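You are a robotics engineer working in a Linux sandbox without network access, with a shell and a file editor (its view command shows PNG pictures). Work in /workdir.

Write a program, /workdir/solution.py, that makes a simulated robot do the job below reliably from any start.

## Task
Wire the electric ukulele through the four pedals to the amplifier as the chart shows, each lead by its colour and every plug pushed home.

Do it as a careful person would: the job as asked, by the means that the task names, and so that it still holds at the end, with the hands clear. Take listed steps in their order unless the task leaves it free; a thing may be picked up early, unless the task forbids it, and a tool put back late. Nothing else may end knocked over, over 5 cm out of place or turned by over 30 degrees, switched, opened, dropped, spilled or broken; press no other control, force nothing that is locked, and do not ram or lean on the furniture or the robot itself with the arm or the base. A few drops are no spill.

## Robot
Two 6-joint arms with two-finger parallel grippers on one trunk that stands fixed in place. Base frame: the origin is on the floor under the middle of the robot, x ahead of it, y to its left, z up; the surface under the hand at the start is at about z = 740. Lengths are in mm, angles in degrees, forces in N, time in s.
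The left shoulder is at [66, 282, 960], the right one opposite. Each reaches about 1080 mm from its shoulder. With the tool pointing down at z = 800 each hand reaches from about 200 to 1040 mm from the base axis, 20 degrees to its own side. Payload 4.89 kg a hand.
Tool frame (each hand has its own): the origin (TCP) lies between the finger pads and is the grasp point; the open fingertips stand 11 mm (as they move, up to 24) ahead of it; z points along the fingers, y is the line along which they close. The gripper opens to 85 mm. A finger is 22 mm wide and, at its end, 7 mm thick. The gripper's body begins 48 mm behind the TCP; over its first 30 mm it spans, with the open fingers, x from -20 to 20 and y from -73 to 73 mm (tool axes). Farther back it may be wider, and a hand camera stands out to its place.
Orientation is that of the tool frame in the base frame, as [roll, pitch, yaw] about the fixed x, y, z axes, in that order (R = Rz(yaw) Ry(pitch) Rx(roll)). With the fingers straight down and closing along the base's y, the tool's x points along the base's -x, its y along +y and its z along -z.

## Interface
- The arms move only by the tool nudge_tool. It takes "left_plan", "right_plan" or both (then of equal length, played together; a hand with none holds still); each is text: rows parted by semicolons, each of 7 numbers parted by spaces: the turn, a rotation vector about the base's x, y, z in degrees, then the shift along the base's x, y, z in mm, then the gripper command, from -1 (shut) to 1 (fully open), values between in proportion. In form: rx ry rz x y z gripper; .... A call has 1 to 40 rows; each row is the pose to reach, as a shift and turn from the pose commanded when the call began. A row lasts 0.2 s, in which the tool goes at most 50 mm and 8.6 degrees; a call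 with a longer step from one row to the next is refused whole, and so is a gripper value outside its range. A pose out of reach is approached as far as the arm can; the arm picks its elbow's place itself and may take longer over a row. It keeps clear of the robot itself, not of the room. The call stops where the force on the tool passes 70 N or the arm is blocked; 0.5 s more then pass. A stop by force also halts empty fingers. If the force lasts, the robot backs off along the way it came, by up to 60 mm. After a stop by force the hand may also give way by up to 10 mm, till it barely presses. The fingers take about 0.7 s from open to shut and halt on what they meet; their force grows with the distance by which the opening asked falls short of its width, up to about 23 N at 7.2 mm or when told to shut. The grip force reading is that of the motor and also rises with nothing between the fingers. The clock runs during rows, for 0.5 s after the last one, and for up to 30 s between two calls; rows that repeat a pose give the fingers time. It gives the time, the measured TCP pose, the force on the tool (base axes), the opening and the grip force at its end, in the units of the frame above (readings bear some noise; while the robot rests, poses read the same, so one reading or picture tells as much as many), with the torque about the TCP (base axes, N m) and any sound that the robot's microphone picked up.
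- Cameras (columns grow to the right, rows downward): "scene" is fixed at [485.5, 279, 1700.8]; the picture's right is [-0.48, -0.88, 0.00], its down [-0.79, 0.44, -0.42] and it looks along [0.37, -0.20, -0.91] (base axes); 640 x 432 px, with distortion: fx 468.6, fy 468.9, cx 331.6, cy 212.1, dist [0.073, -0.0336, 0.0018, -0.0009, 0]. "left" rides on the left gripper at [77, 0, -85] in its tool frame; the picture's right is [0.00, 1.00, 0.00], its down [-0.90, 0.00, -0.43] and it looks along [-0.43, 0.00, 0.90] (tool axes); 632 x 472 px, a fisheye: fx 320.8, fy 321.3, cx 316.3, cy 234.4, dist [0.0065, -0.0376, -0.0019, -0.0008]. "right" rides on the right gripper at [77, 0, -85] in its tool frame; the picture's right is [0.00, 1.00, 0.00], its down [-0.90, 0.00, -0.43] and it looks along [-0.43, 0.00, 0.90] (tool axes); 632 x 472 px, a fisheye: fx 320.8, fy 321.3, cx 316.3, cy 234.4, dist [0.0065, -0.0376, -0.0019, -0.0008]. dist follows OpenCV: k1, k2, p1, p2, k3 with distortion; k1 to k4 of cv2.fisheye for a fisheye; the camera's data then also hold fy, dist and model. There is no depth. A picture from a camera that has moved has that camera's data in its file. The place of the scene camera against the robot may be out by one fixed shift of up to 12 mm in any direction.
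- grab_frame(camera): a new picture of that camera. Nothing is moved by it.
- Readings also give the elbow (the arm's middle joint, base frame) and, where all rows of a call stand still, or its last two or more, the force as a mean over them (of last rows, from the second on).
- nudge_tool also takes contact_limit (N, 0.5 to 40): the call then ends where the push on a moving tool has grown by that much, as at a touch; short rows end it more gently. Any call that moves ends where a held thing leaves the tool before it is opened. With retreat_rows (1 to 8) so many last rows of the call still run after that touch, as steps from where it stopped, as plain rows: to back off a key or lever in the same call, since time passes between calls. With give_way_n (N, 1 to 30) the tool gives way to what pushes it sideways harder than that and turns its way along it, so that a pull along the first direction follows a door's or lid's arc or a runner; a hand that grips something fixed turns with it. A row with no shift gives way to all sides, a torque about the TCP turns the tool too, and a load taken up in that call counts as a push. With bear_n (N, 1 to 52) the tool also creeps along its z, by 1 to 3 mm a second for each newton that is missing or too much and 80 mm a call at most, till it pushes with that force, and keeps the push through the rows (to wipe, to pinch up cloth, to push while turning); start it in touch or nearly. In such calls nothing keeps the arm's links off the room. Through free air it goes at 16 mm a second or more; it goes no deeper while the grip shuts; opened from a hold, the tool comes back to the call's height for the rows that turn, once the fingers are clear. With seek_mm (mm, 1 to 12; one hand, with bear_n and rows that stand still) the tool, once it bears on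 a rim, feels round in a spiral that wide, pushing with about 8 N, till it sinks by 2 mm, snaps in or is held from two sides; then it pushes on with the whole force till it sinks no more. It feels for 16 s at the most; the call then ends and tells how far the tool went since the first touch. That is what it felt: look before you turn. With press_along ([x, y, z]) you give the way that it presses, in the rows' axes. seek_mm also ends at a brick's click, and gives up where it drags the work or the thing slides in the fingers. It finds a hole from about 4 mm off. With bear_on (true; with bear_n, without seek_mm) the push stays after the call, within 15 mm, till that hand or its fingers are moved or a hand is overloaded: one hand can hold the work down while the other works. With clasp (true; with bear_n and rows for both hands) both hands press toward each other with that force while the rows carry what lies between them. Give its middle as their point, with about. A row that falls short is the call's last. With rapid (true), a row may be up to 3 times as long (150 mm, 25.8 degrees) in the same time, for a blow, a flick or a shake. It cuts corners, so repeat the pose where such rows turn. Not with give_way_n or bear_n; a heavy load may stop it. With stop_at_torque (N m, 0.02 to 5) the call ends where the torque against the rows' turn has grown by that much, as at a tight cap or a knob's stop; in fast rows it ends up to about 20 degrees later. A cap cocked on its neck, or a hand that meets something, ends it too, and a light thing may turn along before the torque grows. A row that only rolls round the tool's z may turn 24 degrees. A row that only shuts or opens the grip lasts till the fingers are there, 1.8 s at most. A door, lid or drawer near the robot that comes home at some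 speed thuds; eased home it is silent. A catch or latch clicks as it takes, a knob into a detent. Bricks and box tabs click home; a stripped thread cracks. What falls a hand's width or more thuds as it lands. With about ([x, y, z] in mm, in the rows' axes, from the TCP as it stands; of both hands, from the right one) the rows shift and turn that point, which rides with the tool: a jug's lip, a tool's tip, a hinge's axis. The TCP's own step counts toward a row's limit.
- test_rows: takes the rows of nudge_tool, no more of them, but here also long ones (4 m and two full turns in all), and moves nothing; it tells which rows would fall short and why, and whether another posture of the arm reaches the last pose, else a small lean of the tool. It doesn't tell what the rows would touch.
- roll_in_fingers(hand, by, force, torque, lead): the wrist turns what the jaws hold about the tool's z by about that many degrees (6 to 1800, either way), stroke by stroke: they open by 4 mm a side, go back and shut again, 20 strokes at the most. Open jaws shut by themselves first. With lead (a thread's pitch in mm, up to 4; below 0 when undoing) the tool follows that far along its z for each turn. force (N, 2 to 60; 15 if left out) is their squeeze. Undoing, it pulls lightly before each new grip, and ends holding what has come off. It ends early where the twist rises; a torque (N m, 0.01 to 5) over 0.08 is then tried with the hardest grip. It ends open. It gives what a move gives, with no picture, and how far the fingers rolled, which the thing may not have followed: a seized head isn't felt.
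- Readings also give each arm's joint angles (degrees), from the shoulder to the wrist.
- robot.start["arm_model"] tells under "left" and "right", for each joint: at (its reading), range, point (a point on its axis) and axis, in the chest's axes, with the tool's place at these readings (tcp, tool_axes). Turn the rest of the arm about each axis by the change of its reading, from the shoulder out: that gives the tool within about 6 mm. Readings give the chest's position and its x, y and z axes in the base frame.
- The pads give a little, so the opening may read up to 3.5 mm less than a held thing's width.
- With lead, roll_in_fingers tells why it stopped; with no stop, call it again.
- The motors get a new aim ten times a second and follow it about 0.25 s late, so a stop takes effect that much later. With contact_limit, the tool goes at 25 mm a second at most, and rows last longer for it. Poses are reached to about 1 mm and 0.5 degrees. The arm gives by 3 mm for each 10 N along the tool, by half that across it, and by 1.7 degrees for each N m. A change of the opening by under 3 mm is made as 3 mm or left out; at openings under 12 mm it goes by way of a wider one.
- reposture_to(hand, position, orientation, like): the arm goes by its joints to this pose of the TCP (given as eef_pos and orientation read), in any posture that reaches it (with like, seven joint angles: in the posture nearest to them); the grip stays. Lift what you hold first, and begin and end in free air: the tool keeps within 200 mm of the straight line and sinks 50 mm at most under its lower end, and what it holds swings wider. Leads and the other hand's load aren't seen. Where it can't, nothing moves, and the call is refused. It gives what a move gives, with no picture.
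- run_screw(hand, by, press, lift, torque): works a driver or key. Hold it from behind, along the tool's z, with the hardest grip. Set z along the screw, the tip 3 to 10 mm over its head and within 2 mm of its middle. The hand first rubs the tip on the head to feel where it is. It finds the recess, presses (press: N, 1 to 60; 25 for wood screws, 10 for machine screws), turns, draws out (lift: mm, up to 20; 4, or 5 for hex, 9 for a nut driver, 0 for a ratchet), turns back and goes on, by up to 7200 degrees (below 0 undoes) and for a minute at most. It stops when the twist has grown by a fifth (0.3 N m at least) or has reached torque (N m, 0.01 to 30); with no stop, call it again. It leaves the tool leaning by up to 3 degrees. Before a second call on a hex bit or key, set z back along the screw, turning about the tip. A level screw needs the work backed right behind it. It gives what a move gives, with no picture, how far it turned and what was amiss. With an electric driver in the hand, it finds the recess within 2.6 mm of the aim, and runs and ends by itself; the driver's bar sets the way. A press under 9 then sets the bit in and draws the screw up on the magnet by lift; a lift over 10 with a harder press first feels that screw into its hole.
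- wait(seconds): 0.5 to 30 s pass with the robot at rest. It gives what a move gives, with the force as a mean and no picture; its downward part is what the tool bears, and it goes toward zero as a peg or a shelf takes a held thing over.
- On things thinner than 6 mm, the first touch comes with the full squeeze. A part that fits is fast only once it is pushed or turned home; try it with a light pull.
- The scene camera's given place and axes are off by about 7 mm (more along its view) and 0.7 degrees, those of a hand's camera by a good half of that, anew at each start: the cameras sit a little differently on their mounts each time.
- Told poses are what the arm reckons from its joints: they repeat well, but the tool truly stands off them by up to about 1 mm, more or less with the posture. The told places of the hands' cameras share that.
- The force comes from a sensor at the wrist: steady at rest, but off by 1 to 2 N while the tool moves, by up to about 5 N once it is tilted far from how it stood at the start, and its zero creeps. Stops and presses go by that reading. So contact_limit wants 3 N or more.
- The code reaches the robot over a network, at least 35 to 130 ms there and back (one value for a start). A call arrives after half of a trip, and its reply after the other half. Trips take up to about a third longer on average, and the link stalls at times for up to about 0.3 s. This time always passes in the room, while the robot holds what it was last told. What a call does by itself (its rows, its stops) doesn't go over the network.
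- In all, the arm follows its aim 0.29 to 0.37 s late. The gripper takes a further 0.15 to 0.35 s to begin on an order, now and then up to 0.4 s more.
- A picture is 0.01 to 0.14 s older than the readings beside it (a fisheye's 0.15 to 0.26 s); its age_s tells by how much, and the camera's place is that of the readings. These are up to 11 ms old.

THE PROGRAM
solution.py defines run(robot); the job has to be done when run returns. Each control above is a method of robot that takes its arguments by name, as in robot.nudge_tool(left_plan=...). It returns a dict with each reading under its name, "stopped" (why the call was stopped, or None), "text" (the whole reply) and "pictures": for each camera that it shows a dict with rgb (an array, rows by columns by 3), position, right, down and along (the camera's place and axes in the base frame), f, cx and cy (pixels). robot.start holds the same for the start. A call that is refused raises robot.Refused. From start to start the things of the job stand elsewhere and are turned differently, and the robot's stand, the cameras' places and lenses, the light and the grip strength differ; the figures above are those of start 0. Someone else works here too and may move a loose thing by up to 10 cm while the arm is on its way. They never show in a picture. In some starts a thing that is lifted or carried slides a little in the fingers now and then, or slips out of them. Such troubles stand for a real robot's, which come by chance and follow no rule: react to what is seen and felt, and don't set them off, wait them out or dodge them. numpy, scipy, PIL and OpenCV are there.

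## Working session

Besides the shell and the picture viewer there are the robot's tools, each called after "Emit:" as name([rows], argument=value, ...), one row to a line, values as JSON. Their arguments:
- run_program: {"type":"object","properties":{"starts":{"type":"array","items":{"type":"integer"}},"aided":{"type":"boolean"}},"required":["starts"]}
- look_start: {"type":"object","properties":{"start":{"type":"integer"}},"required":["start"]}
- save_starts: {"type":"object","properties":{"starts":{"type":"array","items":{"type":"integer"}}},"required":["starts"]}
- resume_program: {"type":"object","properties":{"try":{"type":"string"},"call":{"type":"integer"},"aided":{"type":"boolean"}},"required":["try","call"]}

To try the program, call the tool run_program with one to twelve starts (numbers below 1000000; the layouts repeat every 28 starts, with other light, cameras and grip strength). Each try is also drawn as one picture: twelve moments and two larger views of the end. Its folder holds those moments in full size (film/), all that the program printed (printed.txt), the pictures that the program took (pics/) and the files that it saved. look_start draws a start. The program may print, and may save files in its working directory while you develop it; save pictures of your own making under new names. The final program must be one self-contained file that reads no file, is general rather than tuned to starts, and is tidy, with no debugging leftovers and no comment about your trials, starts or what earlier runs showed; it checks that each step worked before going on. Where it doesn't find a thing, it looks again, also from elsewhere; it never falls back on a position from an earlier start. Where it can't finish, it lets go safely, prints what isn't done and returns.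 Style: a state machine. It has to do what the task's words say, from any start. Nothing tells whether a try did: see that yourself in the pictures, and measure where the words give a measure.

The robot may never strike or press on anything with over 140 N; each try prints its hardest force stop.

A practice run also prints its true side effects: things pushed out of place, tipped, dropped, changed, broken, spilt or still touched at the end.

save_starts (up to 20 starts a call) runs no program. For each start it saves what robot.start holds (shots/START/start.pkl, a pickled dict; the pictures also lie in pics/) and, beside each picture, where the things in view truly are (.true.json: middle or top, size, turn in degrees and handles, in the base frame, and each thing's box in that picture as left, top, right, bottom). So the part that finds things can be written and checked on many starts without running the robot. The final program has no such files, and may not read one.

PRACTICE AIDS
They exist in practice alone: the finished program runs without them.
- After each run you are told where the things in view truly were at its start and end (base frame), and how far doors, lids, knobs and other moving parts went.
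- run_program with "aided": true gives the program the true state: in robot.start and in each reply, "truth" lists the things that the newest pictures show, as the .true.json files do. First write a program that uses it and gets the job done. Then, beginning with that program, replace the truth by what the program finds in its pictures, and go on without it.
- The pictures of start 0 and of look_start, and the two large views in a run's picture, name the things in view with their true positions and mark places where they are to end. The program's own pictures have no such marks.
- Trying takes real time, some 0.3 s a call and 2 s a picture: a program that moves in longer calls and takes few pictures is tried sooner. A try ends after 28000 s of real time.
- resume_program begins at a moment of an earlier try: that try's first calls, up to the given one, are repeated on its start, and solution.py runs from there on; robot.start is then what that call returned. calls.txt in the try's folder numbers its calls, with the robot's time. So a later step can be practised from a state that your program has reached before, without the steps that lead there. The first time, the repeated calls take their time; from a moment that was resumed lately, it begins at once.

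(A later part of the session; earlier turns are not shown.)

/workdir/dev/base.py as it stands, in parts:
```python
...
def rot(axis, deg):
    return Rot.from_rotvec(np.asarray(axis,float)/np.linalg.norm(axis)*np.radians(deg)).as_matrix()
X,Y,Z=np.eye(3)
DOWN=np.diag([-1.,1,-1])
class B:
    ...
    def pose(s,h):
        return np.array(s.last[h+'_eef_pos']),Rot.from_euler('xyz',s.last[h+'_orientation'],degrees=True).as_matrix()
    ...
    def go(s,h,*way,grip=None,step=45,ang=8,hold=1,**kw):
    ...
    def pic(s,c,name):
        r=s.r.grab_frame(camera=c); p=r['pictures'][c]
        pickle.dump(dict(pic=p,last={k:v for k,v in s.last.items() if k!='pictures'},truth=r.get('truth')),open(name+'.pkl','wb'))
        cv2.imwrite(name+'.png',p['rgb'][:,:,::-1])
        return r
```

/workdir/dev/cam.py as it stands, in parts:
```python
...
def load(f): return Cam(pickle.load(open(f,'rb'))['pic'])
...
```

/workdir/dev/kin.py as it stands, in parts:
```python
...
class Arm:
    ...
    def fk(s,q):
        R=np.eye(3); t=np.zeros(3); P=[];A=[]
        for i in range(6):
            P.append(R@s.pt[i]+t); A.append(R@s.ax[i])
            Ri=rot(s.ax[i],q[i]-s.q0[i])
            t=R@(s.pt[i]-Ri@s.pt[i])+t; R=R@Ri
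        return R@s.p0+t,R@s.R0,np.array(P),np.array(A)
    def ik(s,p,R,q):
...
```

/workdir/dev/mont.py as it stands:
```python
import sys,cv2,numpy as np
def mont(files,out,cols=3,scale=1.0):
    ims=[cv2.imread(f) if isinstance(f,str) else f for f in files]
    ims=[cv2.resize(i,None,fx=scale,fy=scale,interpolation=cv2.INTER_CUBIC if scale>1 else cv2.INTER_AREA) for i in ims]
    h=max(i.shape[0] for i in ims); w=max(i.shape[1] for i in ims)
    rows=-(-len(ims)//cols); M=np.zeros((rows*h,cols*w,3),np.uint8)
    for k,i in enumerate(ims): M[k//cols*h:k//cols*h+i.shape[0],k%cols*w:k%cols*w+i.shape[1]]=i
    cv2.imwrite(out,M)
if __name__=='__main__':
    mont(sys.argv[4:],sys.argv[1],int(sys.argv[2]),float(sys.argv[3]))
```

Emit:
run_program(starts=[3], aided=true)

```text
start 3: the program ran to its end; ended at 40 s after 31 calls; force stops 0; side effects: practice amp is still touched; white patch a is still touched; white patch is still touched; picture: runs/004_start3/film.png
truly, at the start (base frame, mm): red lead middle [974.0, 7.0, 743.0]; red plug middle [866.0, 40.0, 747.0], turned -98.0 degrees; red plug middle [858.0, -10.0, 747.0], turned -98.0 degrees; yellow lead middle [945.0, 390.0, 743.0]; yellow plug middle [832.0, 360.0, 747.0], turned -63.0 degrees; yellow plug middle [855.0, 315.0, 747.0], turned -63.0 degrees; green lead middle [977.0, -111.0, 743.0]; green plug middle [869.0, -62.0, 747.0], turned -102.0 degrees; green plug middle [859.0, -112.0, 747.0], turned -102.0 degrees; blue lead middle [937.0, 230.0, 743.0]; blue plug middle [820.0, 239.0, 747.0], turned -82.0 degrees; blue plug middle [827.0, 190.0, 747.0], turned -82.0 degrees; white lead middle [937.0, 116.0, 743.0]; white plug middle [823.0, 145.0, 747.0], turned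 -92.0 degrees; white plug middle [821.0, 95.0, 747.0], turned -92.0 degrees; practice amplifier middle [691.0, -248.0, 795.0], turned -86.0 degrees
truly, at the end (base frame, mm): red lead middle [974.0, 7.0, 743.0]; red plug middle [866.0, 39.0, 747.0], turned -97.0 degrees; red plug middle [858.0, -10.0, 747.0], turned -98.0 degrees; yellow lead middle [945.0, 390.0, 743.0]; yellow plug middle [832.0, 360.0, 747.0], turned -63.0 degrees; yellow plug middle [855.0, 315.0, 747.0], turned -63.0 degrees; green lead middle [977.0, -111.0, 743.0]; green plug middle [869.0, -62.0, 747.0], turned -102.0 degrees; green plug middle [859.0, -112.0, 747.0], turned -102.0 degrees; blue lead middle [937.0, 230.0, 743.0]; blue plug middle [820.0, 239.0, 747.0], turned -82.0 degrees; blue plug middle [827.0, 190.0, 747.0], turned -82.0 degrees; white lead middle [765.0, 182.0, 806.0]; white plug middle [655.0, 147.0, 881.0], turned -88.0 degrees; white plug middle [822.0, 77.0, 747.0], turned 19.0 degrees; practice amplifier middle [691.0, -248.0, 795.0], turned -86.0 degrees
t=3.4 right pos [849.4, -280.0, 784.6] ori [180.0, 0.0, -179.9] F [-0.4, -0.2, 0.2] open 30.1 gf 0.1 stop None []
t=5.3 right pos [850.5, -280.0, 763.1] ori [180.0, 0.0, -179.9] F [-0.5, -0.2, 1.6] open 30.1 gf 0.1 stop stopped in row 7 (right hand): the force on the tool changed by as much as was asked; the commanded pose now lies on the row's line, as far along as the tool got []
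t=6.4 right pos [849.7, -279.9, 790.1] ori [180.0, 0.0, 179.6] F [0.0, 0.0, -0.6] open 30.1 gf 0.0 stop None []
t=9.4 right pos [850.2, -279.9, 784.7] ori [180.0, -0.1, -179.9] F [0.0, -0.3, 0.2] open 0.0 gf 26.8 stop None []
t=11.3 right pos [850.3, -279.8, 763.5] ori [180.0, -0.1, -179.9] F [-0.4, -0.2, 1.7] open 0.0 gf 26.3 stop stopped in row 7 (right hand): the force on the tool changed by as much as was asked; the commanded pose now lies on the row's line, as far along as the tool got []
t=12.5 right pos [849.7, -279.6, 790.3] ori [179.9, 0.3, -179.9] F [-0.4, -0.3, -0.1] open 0.0 gf 26.6 stop None []
t=16.7 right pos [699.5, -130.7, 881.5] ori [-179.5, 59.0, -110.1] F [-0.8, -0.6, 3.9] open 84.7 gf 0.0 stop None []
t=19.8 left pos [867.9, 146.0, 789.7] ori [-179.9, 0.0, -180.0] F [0.2, -0.4, -0.4] open 24.8 gf 0.0 stop None []
t=21.4 left pos [868.0, 146.0, 765.2] ori [-179.9, 0.0, -180.0] F [-0.5, -0.1, -0.1] open 24.8 gf 0.1 stop None []
t=23.3 left pos [867.9, 146.1, 765.4] ori [-179.9, 0.0, -180.0] F [-0.3, 0.0, 0.2] open 2.8 gf 32.6 stop None []
t=26.1 left pos [867.8, 146.2, 859.1] ori [179.6, 0.0, -180.0] F [-0.7, 0.4, -1.3] open 2.8 gf 32.8 stop None []
t=29.7 left pos [830.1, 145.6, 1000.0] ori [-179.8, -0.3, -180.0] F [-0.6, -0.1, -0.3] open 2.8 gf 32.9 stop None []
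t=32.2 left pos [828.8, 146.7, 1134.7] ori [-179.9, 0.4, 180.0] F [-0.5, 0.4, -1.3] open 2.8 gf 33.1 stop None []
t=33.7 right pos [700.4, -130.1, 997.9] ori [179.1, 60.6, -110.8] F [1.1, -0.2, -1.1] open 84.7 gf 0.0 stop None []
[([879.0, 154.0, 979.0], None, None), ([784.0, 147.0, 1115.0], -87.0, 88), ([891.0, 159.0, 780.0], 21.0, 5)]
[([879.0, 155.0, 979.0], None, None), ([784.0, 147.0, 1115.0], -87.0, 88), ([891.0, 162.0, 780.0], 21.0, 6)]
[([878.0, 154.0, 979.0], None, None), ([784.0, 147.0, 1115.0], -87.0, 88), ([887.0, 161.0, 780.0], 21.0, 5)]
t=38.6 left pos [699.8, 146.1, 900.1] ori [180.0, 0.0, -180.0] F [0.4, 0.7, -0.5] open 2.8 gf 33.1 stop None []
t=40.2 right pos [699.4, -130.0, 881.7] ori [-179.3, 59.2, -109.3] F [1.6, 0.9, 5.7] open 84.7 gf 0.0 stop None []
```

```bash
cd /workdir; D=runs/004_start3; python3 dev/mont.py /tmp/v.png 3 1 $D/{b0,b1,c1,s1,b2,c2,c3,c5,s5}.png
```

```text
(no output)
```

View /tmp/v.png

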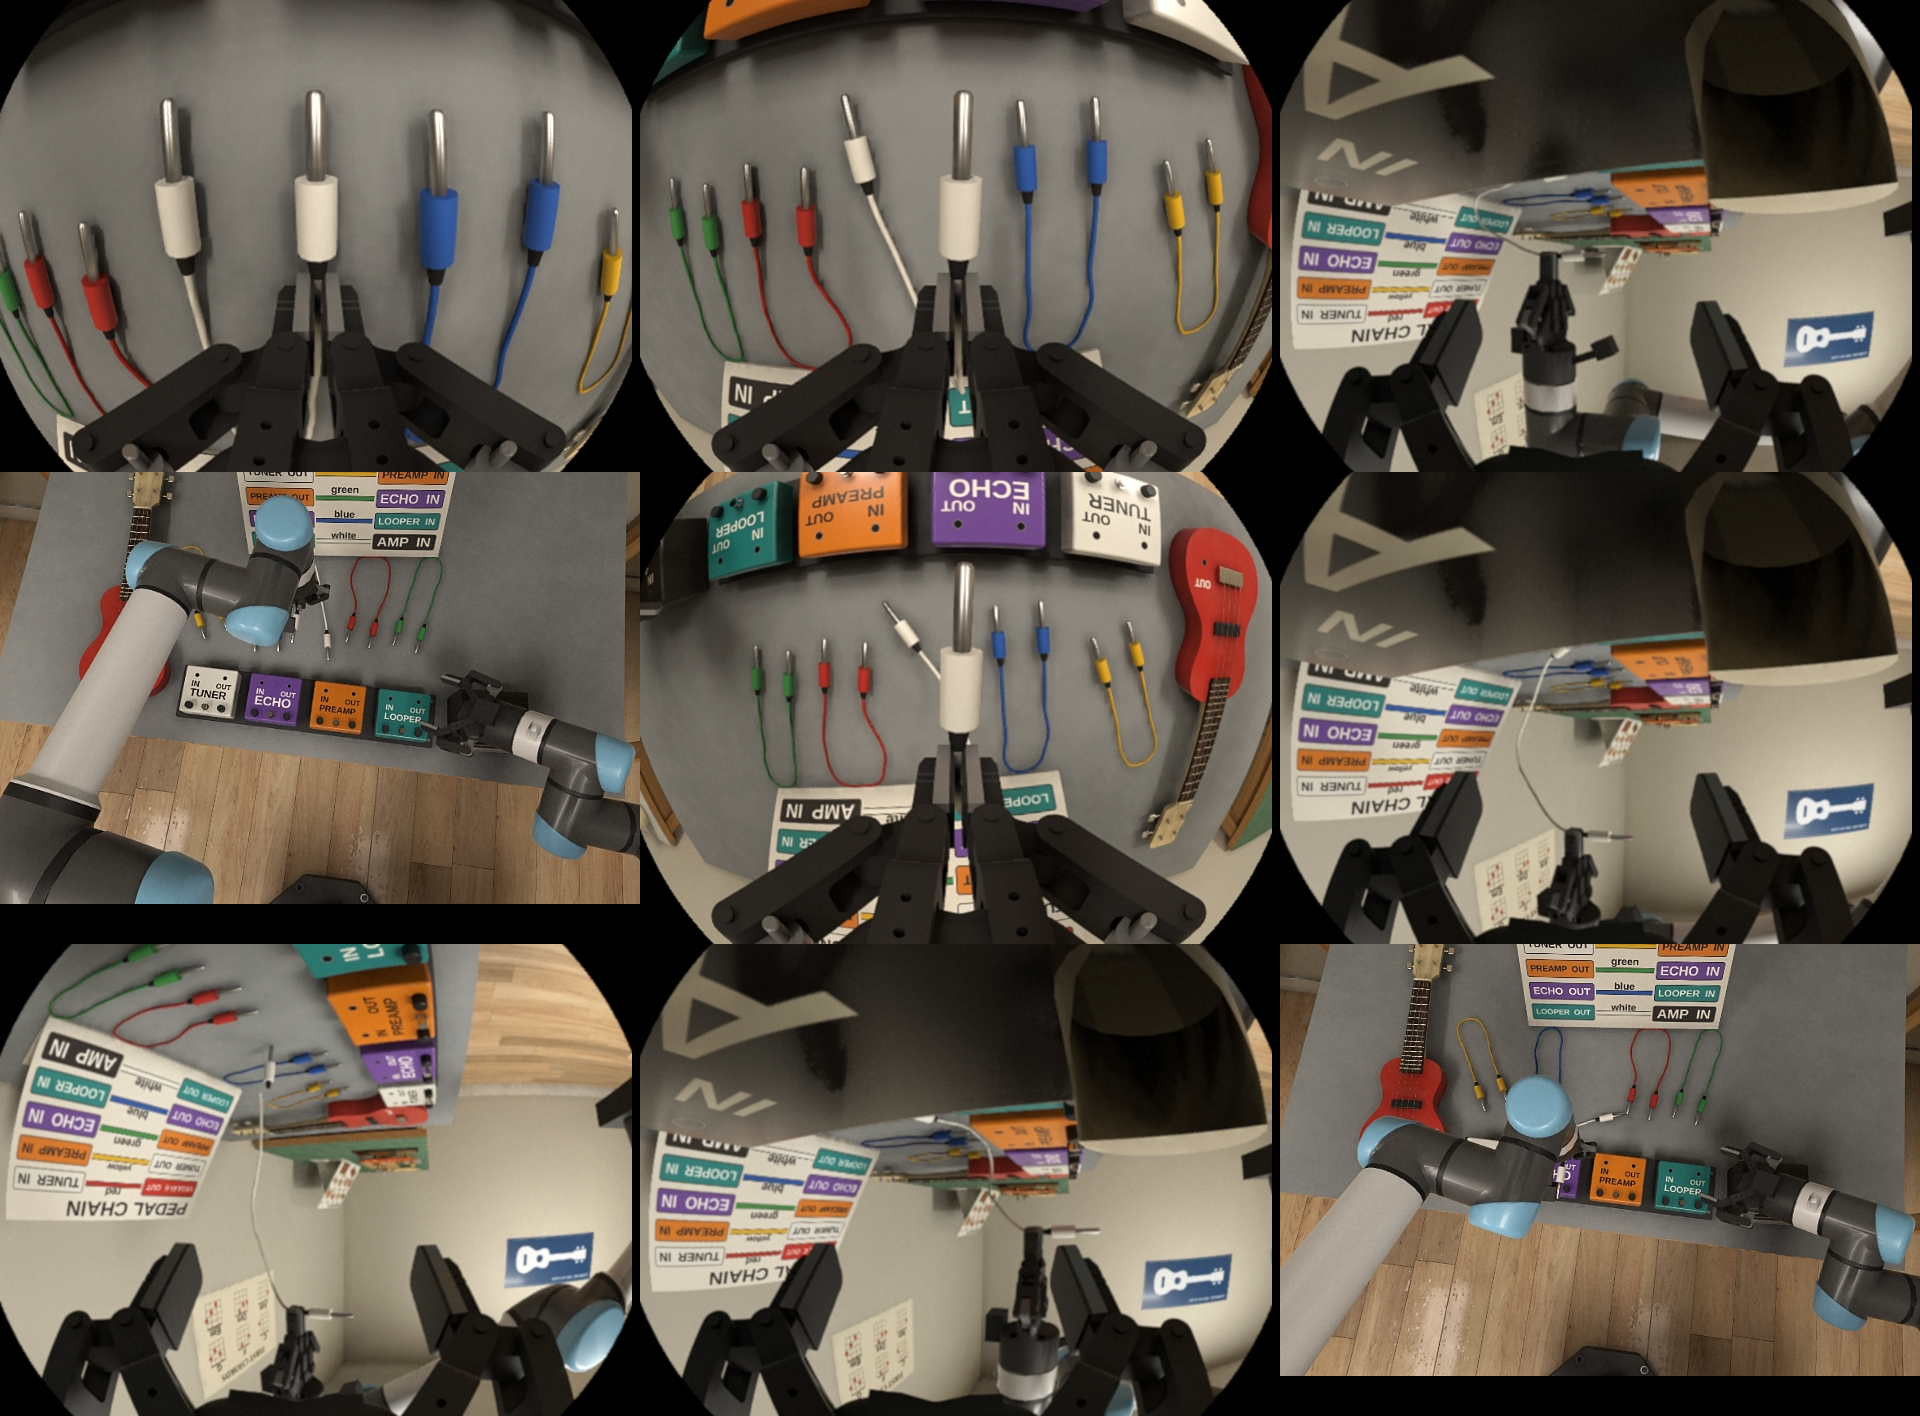

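```bash
cd /workdir; cat >> dev/base.py <<'E'
def g(w): return w/42.5-1
def frame(t,n,al):
    "tool frame for a plug with tip direction t; n = side the tool stands on (unit, normal to t)"
    a=np.radians(al); z=-n*np.cos(a)+t*np.sin(a); x=t*np.cos(a)+n*np.sin(a)
    return np.c_[x,np.cross(z,x),z]
def dirn(d): return np.array([np.cos(np.radians(d)),np.sin(np.radians(d)),0])
def tcp(c,t,n,al,clear=1.0):
    a=np.radians(al)
    along=min(0,13.5-23.5*np.sin(a)-11*np.cos(a))
    return np.array(c,float)+t*along+n*(23.5*np.cos(a)+11*np.sin(a)-7+clear)
def pl(c,t,n,al,clear=1.0): return tcp(c,t,n,al,clear),frame(t,n,al)
def plugs(r,col): return [(t['centre'],t.get('yaw'),t.get('tilt')) for t in r['truth'] if t['name']==col+' plug']
E
cat > /tmp/exp.py <<'E'
def run(robot):
    b=B(robot); h='left'; AL=50
    b.go('right',([560,-150,1000],DOWN),([560,20,930],rot(Z,55)@rot(Y,-55)@DOWN))
    t=dirn(-153); c=np.array([832,360,747.])-11*t
    b.go(h,pl(c+100*Z,t,Z,0),pl(c+25*Z,t,Z,0),grip=g(35))
    b.go(h,pl(c,t,Z,0),step=10); b.go(h,grip=-1,hold=3); b.pic(h,'a0')
    t2=dirn(-90); c2=np.array([790,335,747.])
    b.go(h,pl(c+25*Z,t,Z,0),pl(c2+25*Z,t2,Z,0),step=20); b.go(h,pl(c2,t2,Z,0),step=10)
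    b.go(h,grip=g(24),hold=3)
    b.go(h,*[pl(c2,t2,Z,a,2) for a in np.linspace(0,AL,8)[1:]]); b.go(h,pl(c2,t2,Z,AL)); b.pic(h,'a1')
    b.go(h,grip=-1,hold=3); print(plugs(b.pic(h,'a2'),'yellow'))
    s=np.array([714.4,276.7,790])
    b.go(h,pl(c2+70*Z,t2,Z,AL),pl(s+[30,0,85],-Z,-X,AL),pl(s+[0,0,52],-Z,-X,AL),step=25)
    print(plugs(b.pic(h,'a3'),'yellow')); b.pic('right','a4')
    for k in range(1,9):
        b.go(h,pl(s+[0,0,52-5*k+3],-Z,-X,AL),step=2.5,hold=2,contact_limit=35)
        print(b.last[h+'_moment'], [l for l in b.last['text'].split('\n') if 'sound' in l or 'heard' in l])
    print(plugs(b.pic(h,'a5'),'yellow'))
    b.go(h,pl(s+[0,0,10],-Z,-X,AL),step=1,hold=2,contact_limit=35); print(b.last['text'][:300])
    print(plugs(b.pic(h,'a6'),'yellow'))
    b.go(h,grip=g(30),hold=3)
    p,R=b.pose(h); b.go(h,(p-70*R[:,2],R),([640,330,1000],DOWN))
    print(plugs(b.pic(h,'a7'),'yellow')); b.pic('right','a8'); b.pic('scene','a9')
E
cat dev/base.py /tmp/exp.py > solution.py
```

```text
(no output)
```

Emit:
run_program(starts=[3], aided=true)

```text
start 3: the program ran to its end; ended at 49 s after 32 calls; force stops 0; side effects: none; picture: runs/005_start3/film.png
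truly, at the start (base frame, mm): red lead middle [974.0, 7.0, 743.0]; red plug middle [866.0, 40.0, 747.0], turned -98.0 degrees; red plug middle [858.0, -10.0, 747.0], turned -98.0 degrees; yellow lead middle [945.0, 390.0, 743.0]; yellow plug middle [832.0, 360.0, 747.0], turned -63.0 degrees; yellow plug middle [855.0, 315.0, 747.0], turned -63.0 degrees; green lead middle [977.0, -111.0, 743.0]; green plug middle [869.0, -62.0, 747.0], turned -102.0 degrees; green plug middle [859.0, -112.0, 747.0], turned -102.0 degrees; blue lead middle [937.0, 230.0, 743.0]; blue plug middle [820.0, 239.0, 747.0], turned -82.0 degrees; blue plug middle [827.0, 190.0, 747.0], turned -82.0 degrees; white lead middle [937.0, 116.0, 743.0]; white plug middle [823.0, 145.0, 747.0], turned -92.0 degrees; white plug middle [821.0, 95.0, 747.0], turned -92.0 degrees; practice amplifier middle [691.0, -248.0, 795.0], turned -86.0 degrees
truly, at the end (base frame, mm): red lead middle [974.0, 7.0, 743.0]; red plug middle [866.0, 40.0, 747.0], turned -98.0 degrees; red plug middle [858.0, -10.0, 747.0], turned -98.0 degrees; yellow lead middle [787.0, 372.0, 773.0]; yellow plug middle [777.0, 266.0, 747.0], turned -32.0 degrees; yellow plug middle [823.0, 279.0, 747.0], turned 21.0 degrees; green lead middle [977.0, -111.0, 743.0]; green plug middle [869.0, -62.0, 747.0], turned -102.0 degrees; green plug middle [859.0, -112.0, 747.0], turned -102.0 degrees; blue lead middle [937.0, 229.0, 743.0]; blue plug middle [820.0, 238.0, 747.0], turned -83.0 degrees; blue plug middle [827.0, 190.0, 747.0], turned -82.0 degrees; white lead middle [937.0, 116.0, 743.0]; white plug middle [823.0, 145.0, 747.0], turned -92.0 degrees; white plug middle [821.0, 95.0, 747.0], turned -92.0 degrees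; practice amplifier middle [691.0, -248.0, 795.0], turned -86.0 degrees
0, -49.9, -90.0] F [-0.2, -1.5, 0.0] open 23.4 gf 0.1 stop None []
t=21.6 left pos [790.6, 346.6, 764.7] ori [-180.0, -49.7, -90.0] F [-0.2, -1.4, 1.7] open 14.7 gf 32.7 stop None []
[([787.0, 314.0, 747.0], -8.0, 90), ([837.0, 275.0, 747.0], -35.0, 90)]
t=26.6 left pos [696.4, 277.0, 858.6] ori [179.5, 40.7, 179.9] F [0.1, 0.3, 8.9] open 14.7 gf 33.1 stop None []
[([715.0, 280.0, 826.0], -98.0, 8), ([820.0, 278.0, 748.0], 22.0, 82)]
t=28.5 left pos [696.2, 276.9, 858.4] ori [179.7, 40.8, 179.7] F [-3.2, 0.5, 22.8] open 14.7 gf 32.9 stop None []
[0.35, -0.55, 0.16] []
t=30.7 left pos [697.0, 279.0, 848.2] ori [179.5, 40.2, -180.0] F [-3.1, 5.8, 28.2] open 15.0 gf 33.1 stop None []
[0.68, -0.69, 0.31] []
t=32.4 left pos [697.6, 277.5, 842.3] ori [179.6, 39.9, 179.6] F [-2.2, 7.4, 27.7] open 15.7 gf 32.7 stop None []
[0.68, -0.74, 0.25] []
t=34.1 left pos [697.4, 273.9, 833.9] ori [-179.1, 39.9, -179.6] F [-0.5, 0.9, 22.6] open 15.0 gf 33.1 stop None []
[0.44, -0.77, 0.23] []
t=35.3 left pos [696.4, 275.9, 819.5] ori [-179.0, 38.4, -179.6] F [-1.0, -1.7, -1.3] open 0.0 gf 26.1 stop stopped in row 4 (left hand): the held thing left the tool; the commanded pose is now the measured one []
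[0.16, -0.27, 0.16] []
t=37.1 left pos [696.8, 277.1, 826.9] ori [-180.0, 39.8, 179.7] F [-1.3, -1.9, -1.4] open 0.0 gf 26.5 stop None []
[0.17, -0.31, 0.15] []
t=38.8 left pos [696.8, 276.4, 821.5] ori [179.9, 40.3, -179.9] F [-1.0, -1.7, -0.5] open 0.0 gf 26.8 stop None []
[0.16, -0.19, 0.16] []
t=40.4 left pos [697.0, 276.3, 817.7] ori [-180.0, 39.9, -179.8] F [-0.6, -1.7, 1.7] open 0.0 gf 26.4 stop None []
[0.15, -0.24, 0.16] []
[([777.0, 266.0, 747.0], -32.0, 90), ([823.0, 279.0, 747.0], 21.0, 90)]
t=43.0 left pos [696.8, 276.3, 817.6] ori [179.9, 40.4, -179.9] F [-2.1, -1.2, 14.8] open 0.0 gf 26.7 stop None []
time: 43.0
left_eef_pos: [696.8, 276.3, 817.6]
left_orientation: [179.9, 40.4, -179.9]
left_contact_force: [-2.1, -1.2, 14.8]
left_mean force: [-2.24, -1.28, 14.49]
left_moment: [0.15, -0.31, 0.16]
left_opening: 0.0
left_grasp_force: 26.7
left_joint angles: [1.2, 37.1, 0.0, 120.3, 197.9, 91.0, 1.0]

[([777.0, 266.0, 747.0], -32.0, 90), ([823.0, 279.0, 747.0], 21.0, 90)]
t=45.8 left pos [696.7, 276.3, 817.7] ori [179.9, 40.4, -179.9] F [-1.5, -1.4, -0.8] open 30.1 gf 0.0 stop None []
t=48.4 left pos [639.6, 330.8, 993.2] ori [-179.8, -0.3, 179.9] F [0.2, 0.5, -0.7] open 30.1 gf 0.1 stop None []
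[([777.0, 266.0, 747.0], -32.0, 90), ([823.0, 279.0, 747.0], 21.0, 90)]
```

```bash
cd /workdir; D=runs/005_start3; head -12 $D/printed.txt; python3 dev/mont.py /tmp/v.png 3 1 $D/a{0,1,2,3,4,8}.png
```

```text
t=3.4 right pos [560.2, 19.8, 929.6] ori [-180.0, 54.9, -124.9] F [0.1, -0.4, -0.7] open 85.0 gf 0.1 stop None []
t=6.1 left pos [841.4, 364.7, 789.9] ori [179.8, -0.1, -152.9] F [0.0, -0.3, -0.4] open 34.6 gf 0.0 stop None []
t=7.7 left pos [841.8, 365.7, 764.1] ori [-180.0, 0.3, -152.9] F [-0.1, 0.8, 0.1] open 34.6 gf 0.0 stop None []
t=9.8 left pos [841.8, 365.7, 764.6] ori [-180.0, 0.3, -152.9] F [0.1, 0.5, 1.3] open 14.0 gf 32.9 stop None []
t=12.8 left pos [789.8, 334.6, 788.9] ori [-179.8, -0.2, -90.3] F [0.1, 0.4, -0.3] open 14.3 gf 32.9 stop None []
t=14.3 left pos [789.9, 335.4, 764.6] ori [180.0, 0.1, -90.0] F [-0.7, -0.4, 0.1] open 14.3 gf 33.2 stop None []
t=16.1 left pos [789.8, 335.4, 764.5] ori [180.0, 0.1, -90.0] F [-0.8, -0.2, 0.0] open 23.4 gf 0.3 stop None []
t=18.4 left pos [790.5, 346.3, 765.9] ori [180.0, -50.1, -90.0] F [-0.2, -1.5, -0.9] open 23.4 gf 0.0 stop None []
t=19.6 left pos [790.7, 346.5, 765.0] ori [180.0, -49.9, -90.0] F [-0.2, -1.5, 0.0] open 23.4 gf 0.1 stop None []
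t=21.6 left pos [790.6, 346.6, 764.7] ori [-180.0, -49.7, -90.0] F [-0.2, -1.4, 1.7] open 14.7 gf 32.7 stop None []
[([787.0, 314.0, 747.0], -8.0, 90), ([837.0, 275.0, 747.0], -35.0, 90)]
t=26.6 left pos [696.4, 277.0, 858.6] ori [179.5, 40.7, 179.9] F [0.1, 0.3, 8.9] open 14.7 gf 33.1 stop None []
```

View /tmp/v.png

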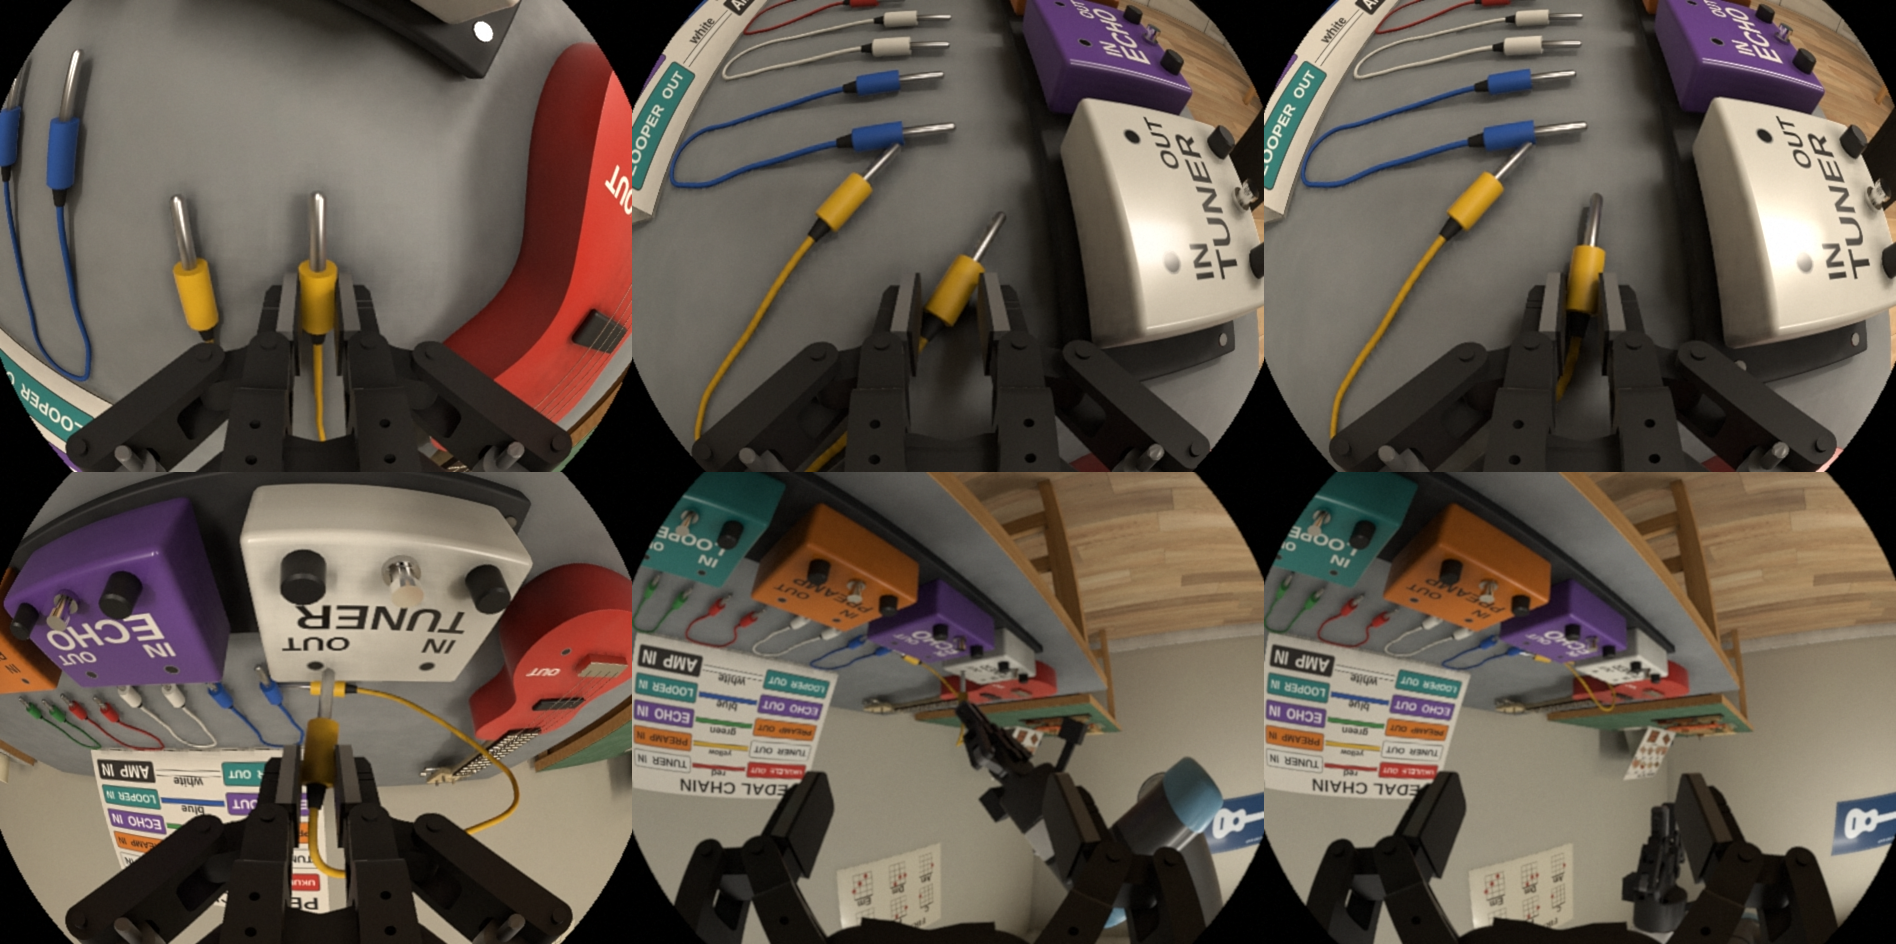

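```bash
cd /workdir; cat > /tmp/s.py <<'E'
import sys; sys.path.insert(0,'/workdir/dev')
from kin import *
from base import *
import pickle
d=pickle.load(open('/workdir/shots/3/start.pkl','rb'))
L=Arm(d,'left');Rr=Arm(d,'right')
np.set_printoptions(precision=0,suppress=True)
# A left holds pin; plug tip direction t, B right
for az,dip,roll,nang in [(90,0,0,90),(90,30,0,90),(135,30,0,90),(135,45,0,90),(180,45,0,90),(150,45,0,90),(135,45,0,135),(135,60,0,90)]:
    t=dirn(az)*np.cos(np.radians(dip))-Z*np.sin(np.radians(dip))
    nA=Z-t*(Z@t); nA/=np.linalg.norm(nA); nA=rot(t,roll)@nA
    c=np.array([790,130,980.])
    RA=frame(t,nA,0); pA=c+30*t+17*nA
    qa,oa=L.ik(pA,RA,L.q0)
    for sg in (1,-1):
        n=rot(t,sg*nang)@nA; RB=frame(t,n,60); pB=c-10*RB[:,2]
        qb,ob=Rr.ik(pB,RB,Rr.q0)
        print(az,dip,sg,qa,oa,qb,ob,np.round(RB[:,2],2).tolist(),Rr.fk(qb)[2][3])
E
python3 /tmp/s.py
```

```text
90 0 1 [ 10.  40.  57.  97.  90. -80.] True [ 11. 112.   2. -66.  13. 101.] False [-0.5, 0.87, -0.0] [ 797. -270.  641.]
90 0 -1 [ 10.  40.  57.  97.  90. -80.] True [ 18.  65.  67. 222.  48.  90.] True [0.5, 0.87, -0.0] [ 702. -209.  880.]
90 30 1 [  0.  37.  70. 107.  60. -90.] True [ 14.  87.   2.  35.  31. 162.] False [-0.5, 0.75, -0.43] [ 849. -210.  983.]
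90 30 -1 [  0.  37.  70. 107.  60. -90.] True [ 20.  50.  77. 185.  58.  56.] True [0.5, 0.75, -0.43] [ 659. -196. 1003.]
135 30 1 [  4.  27.  91. 142.  71. -37.] True [ 11. 112.   2. -66.  32. 127.] False [-0.88, 0.18, -0.43] [ 796. -266.  641.]
135 30 -1 [  4.  27.  91. 142.  71. -37.] True [ 14.  57.  50. 112.  26. -11.] True [-0.18, 0.88, -0.43] [ 768. -240. 1080.]
135 45 1 [  1.  29. 101. 165.  61. -34.] True [ 11. 112.   2. -66.  34. 142.] False [-0.79, 0.08, -0.61] [ 796. -265.  641.]
135 45 -1 [  1.  29. 101. 165.  61. -34.] True [ 16.  53.  51. 118.  39. -10.] True [-0.08, 0.79, -0.61] [ 751. -217. 1112.]
180 45 1 [ 16.  30. 100. 174. 101.  11.] True [ 22. 112.   2. -66.  80. 116.] False [-0.61, -0.5, -0.61] [ 754. -130.  641.]
180 45 -1 [ 16.  30. 100. 174. 101.  11.] True [ 11. 112.   2. -66.  26. -61.] False [-0.61, 0.5, -0.61] [ 798. -274.  641.]
150 45 1 [  5.  28. 103. 174.  73. -18.] True [ 12. 112.   2. -66.  42. 127.] False [-0.78, -0.13, -0.61] [ 793. -251.  641.]
150 45 -1 [  5.  28. 103. 174.  73. -18.] True [ 16.  63.  28.  85.  38. -35.] True [-0.28, 0.74, -0.61] [ 799. -205. 1146.]
135 45 1 [  1.  29. 101. 165.  61. -34.] True [ 11. 112.   2. -66.  29. 173.] False [-0.86, 0.36, -0.36] [ 796. -268.  641.]
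135 45 -1 [  1.  29. 101. 165.  61. -34.] True [ 13.  67.  25.  70.  23. -82.] True [-0.36, 0.86, -0.36] [ 820. -232. 1110.]
135 60 1 [ -1.  35. 105. 190.  51. -28.] True [ 12. 112.   2. -66.  39. 153.] False [-0.66, -0.05, -0.75] [ 795. -260.  641.]
135 60 -1 [ -1.  35. 105. 190.  51. -28.] True [ 19.  51.  53. 123.  52. -12.] True [0.05, 0.66, -0.75] [ 729. -187. 1137.]
```

```bash
cd /workdir; cat > /tmp/exp.py <<'E'
def run(robot):
    b=B(robot); h='left'; AL=60
    t=dirn(-172); c=np.array([827,190,747.])-11*t
    pin=c+32*t
    b.go(h,pl(pin+100*Z,t,Z,0),pl(pin+25*Z,t,Z,0),grip=g(30))
    b.go(h,pl(pin,t,Z,0),step=10); b.go(h,grip=-1,hold=3); b.pic(h,'a0')
    t2=dirn(135)*.7071-Z*.7071; nA=dirn(135)*.7071+Z*.7071; c2=np.array([790,130,960.])
    b.go(h,pl(pin+100*Z,t,Z,0),pl(c2+32*t2,t2,nA,0),step=25); print(plugs(b.pic(h,'a1'),'blue'))
    n=rot(t2,-90)@nA; RB=frame(t2,n,AL); 
    cz=23.5-(13.5-11*np.cos(np.radians(AL)))/np.sin(np.radians(AL)); print('barrel z in tool',cz)
    pB=c2-cz*RB[:,2]
    b.go('right',(pB-100*RB[:,2],RB),(pB-50*RB[:,2],RB),grip=g(40)); print(plugs(b.pic('right','a2'),'blue'))
    b.go('right',(pB,RB),step=15); b.pic('right','a3'); b.pic(h,'a4')
    b.go('right',grip=-1,hold=3); print(b.last['left_contact_force']); print(plugs(b.pic('right','a5'),'blue'))
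    b.go(h,grip=g(30),hold=3); print(plugs(b.pic('right','a6'),'blue'))
    p,R=b.pose(h); b.go(h,(p-60*R[:,2],R),([700,330,1000],DOWN))
    s=np.array([714.5,146.8,790]); h='right'
    n=dirn(-140); RB=frame(-Z,n,AL)
    b.go(h,(s+[0,0,75]-cz*RB[:,2],RB),(s+[0,0,52]-cz*RB[:,2],RB),step=20)
    print(plugs(b.pic(h,'a7'),'blue')); b.pic('scene','a8')
E
cat dev/base.py /tmp/exp.py > solution.py
```

```text
(no output)
```

Emit:
run_program(starts=[3], aided=true)

```text
start 3: the program ran to its end; ended at 25 s after 19 calls; force stops 0; side effects: blue patch b is still touched; picture: runs/006_start3/film.png
truly, at the start (base frame, mm): red lead middle [974.0, 7.0, 743.0]; red plug middle [866.0, 40.0, 747.0], turned -98.0 degrees; red plug middle [858.0, -10.0, 747.0], turned -98.0 degrees; yellow lead middle [945.0, 390.0, 743.0]; yellow plug middle [832.0, 360.0, 747.0], turned -63.0 degrees; yellow plug middle [855.0, 315.0, 747.0], turned -63.0 degrees; green lead middle [977.0, -111.0, 743.0]; green plug middle [869.0, -62.0, 747.0], turned -102.0 degrees; green plug middle [859.0, -112.0, 747.0], turned -102.0 degrees; blue lead middle [937.0, 230.0, 743.0]; blue plug middle [820.0, 239.0, 747.0], turned -82.0 degrees; blue plug middle [827.0, 190.0, 747.0], turned -82.0 degrees; white lead middle [937.0, 116.0, 743.0]; white plug middle [823.0, 145.0, 747.0], turned -92.0 degrees; white plug middle [821.0, 95.0, 747.0], turned -92.0 degrees; practice amplifier middle [691.0, -248.0, 795.0], turned -86.0 degrees
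truly, at the end (base frame, mm): red lead middle [974.0, 7.0, 743.0]; red plug middle [866.0, 40.0, 747.0], turned -98.0 degrees; red plug middle [858.0, -10.0, 747.0], turned -98.0 degrees; yellow lead middle [945.0, 390.0, 743.0]; yellow plug middle [832.0, 360.0, 747.0], turned -63.0 degrees; yellow plug middle [855.0, 315.0, 747.0], turned -63.0 degrees; green lead middle [977.0, -111.0, 743.0]; green plug middle [869.0, -62.0, 747.0], turned -102.0 degrees; green plug middle [859.0, -112.0, 747.0], turned -102.0 degrees; blue lead middle [783.0, 101.0, 823.0]; blue plug middle [819.0, 216.0, 748.0], turned 165.0 degrees; blue plug middle [716.0, 147.0, 830.0], turned -142.0 degrees; white lead middle [937.0, 116.0, 743.0]; white plug middle [823.0, 145.0, 747.0], turned -92.0 degrees; white plug middle [821.0, 95.0, 747.0], turned -92.0 degrees; electric ukulele middle [921.0, 506.0, 763.0], turned -176.0 degrees
t=2.8 left pos [805.5, 187.1, 789.3] ori [-179.9, 0.1, -171.9] F [-0.8, -0.1, -0.3] open 29.7 gf 0.0 stop None []
t=4.3 left pos [806.2, 187.2, 765.0] ori [-179.9, 0.1, -171.9] F [-0.4, 0.0, -0.1] open 29.7 gf 0.0 stop None []
t=6.4 left pos [806.1, 187.2, 764.9] ori [-179.9, 0.1, -171.9] F [-0.6, 0.0, 0.1] open 5.9 gf 31.3 stop None []
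t=10.1 left pos [765.2, 155.1, 949.5] ori [179.6, 45.0, 134.9] F [-0.3, -1.4, -2.0] open 5.9 gf 31.3 stop None []
[([828.0, 217.0, 748.0], 42.0, 81), ([784.0, 136.0, 952.0], -135.0, 45)]
barrel z in tool 14.262395692965988
t=13.1 right pos [794.8, 79.9, 999.6] ori [130.9, 20.7, -157.1] F [1.5, -0.7, 0.0] open 39.5 gf 0.0 stop None []
[([828.0, 217.0, 748.0], 55.0, 81), ([784.0, 136.0, 951.0], -135.0, 45)]
t=14.9 right pos [790.9, 118.4, 968.3] ori [130.9, 20.7, -157.1] F [0.9, -1.1, -0.2] open 39.5 gf 0.0 stop None []
t=17.2 right pos [790.8, 118.5, 968.4] ori [130.8, 20.7, -157.1] F [0.8, -0.6, 1.0] open 14.3 gf 33.0 stop None []
[-0.4, -2.0, -2.4]
[([828.0, 217.0, 748.0], 55.0, 81), ([784.0, 136.0, 951.0], -136.0, 46)]
t=19.4 left pos [765.5, 154.7, 950.2] ori [179.6, 44.9, 134.9] F [-0.3, -1.4, -1.5] open 30.1 gf 0.1 stop None []
[([828.0, 217.0, 748.0], 56.0, 81), ([785.0, 136.0, 951.0], -136.0, 46)]
t=22.4 left pos [700.4, 330.5, 999.5] ori [-179.8, -0.2, 179.8] F [-0.4, -0.3, -0.8] open 30.1 gf 0.0 stop None []
t=25.2 right pos [709.4, 142.2, 854.7] ori [179.6, 30.1, -140.3] F [-0.1, -0.1, -0.7] open 14.3 gf 32.5 stop None []
[([819.0, 216.0, 748.0], 165.0, 81), ([716.0, 147.0, 830.0], -142.0, 1)]
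```

```bash
cd /workdir; D=$(ls -d runs/*|tail -1); echo $D; tail -1 $D/calls.txt; python3 dev/mont.py /tmp/v.png 3 1 $D/a{0,1,2,3,4,5,6,7,8}.png
```

```text
runs/006_start3
19 25.3 s grab_frame
```

View /tmp/v.png

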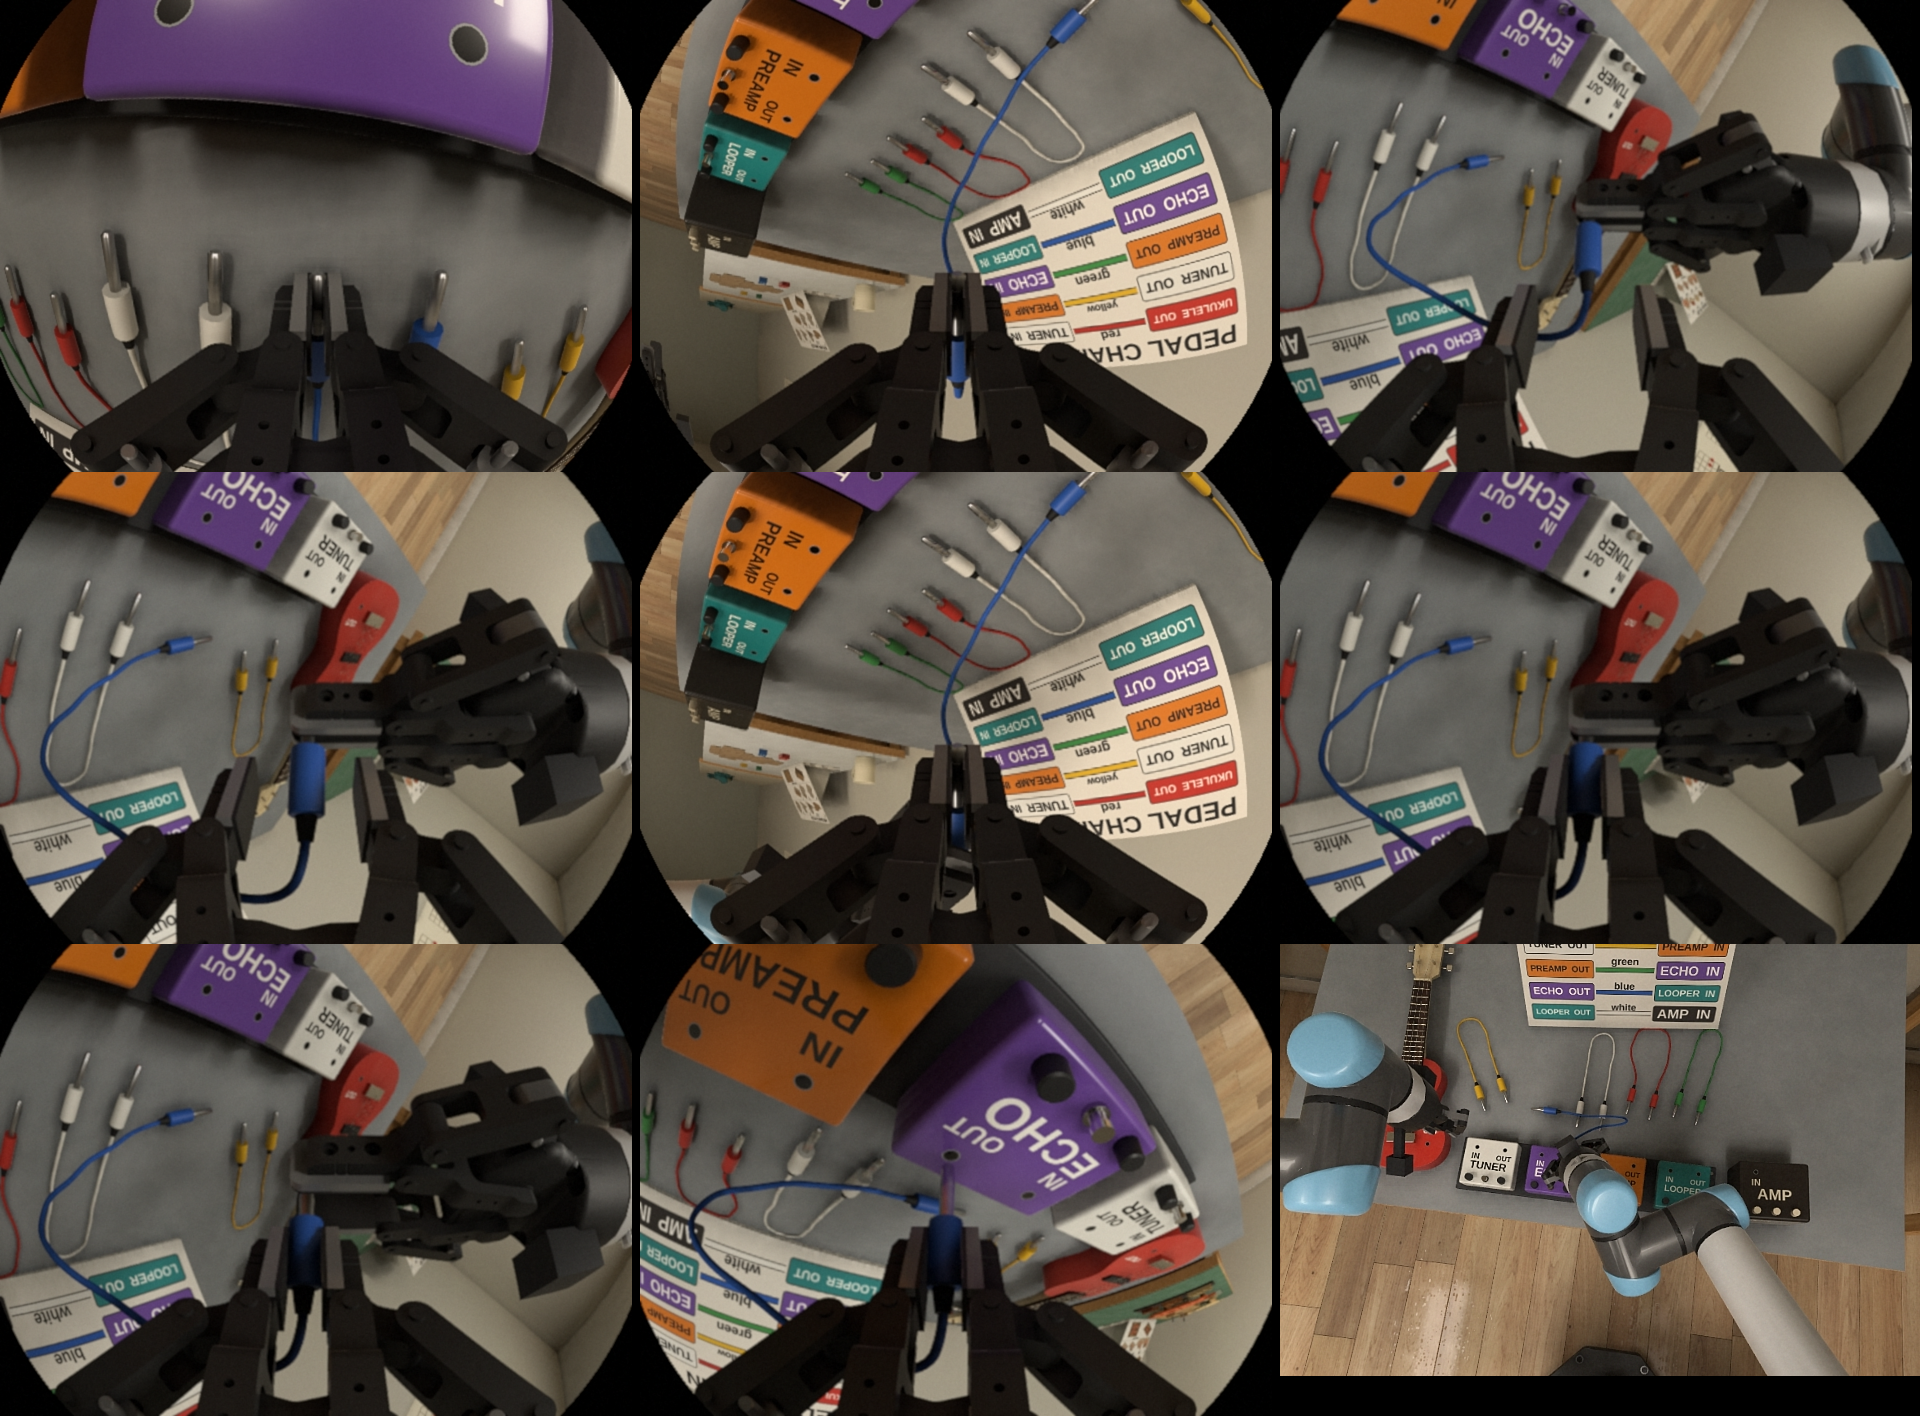

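```bash
cd /workdir; cat > /tmp/exp.py <<'E'
def run(robot):
    b=B(robot); h='right'; AL=60; cz=14.26
    s=np.array([714.5,146.8,790]); n=dirn(-140); RB=frame(-Z,n,AL)
    P=lambda d,o=(0,0): (s+[o[0],o[1],45-d]-cz*RB[:,2],RB)
    for d in (-3,0,3,6,10,15,20,23,26,28,30,32,34,36,38):
        print('d',d,end=' ')
        L=b.go(h,P(d),step=2.5,hold=2)
        print('    ',L[h+'_moment'],[k for k in L if 'sound' in k or 'hear' in k or 'micro' in k],plugs(L,'blue'), {k:v for k,v in L.items() if not any(w in k for w in('left','right','chest','text','truth','pictures'))})
    print(plugs(b.pic(h,'a0'),'blue'))
    b.go(h,P(30),step=2.5,hold=2)
    b.go(h,grip=g(35),hold=3); print(plugs(b.pic(h,'a1'),'blue'))
    p,R=b.pose(h); b.go(h,(p-40*R[:,2],R)); print(plugs(b.pic(h,'a2'),'blue'))
    b.go(h,(p-120*R[:,2],R)); print(plugs(b.pic(h,'a3'),'blue'))
    b.go(h,([600,-100,1000],rot(Z,30)@rot(Y,-30)@DOWN)); print(plugs(b.pic(h,'a4'),'blue')); b.pic('scene','a5')
E
cat dev/base.py /tmp/exp.py > solution.py
```

```text
(no output)
```

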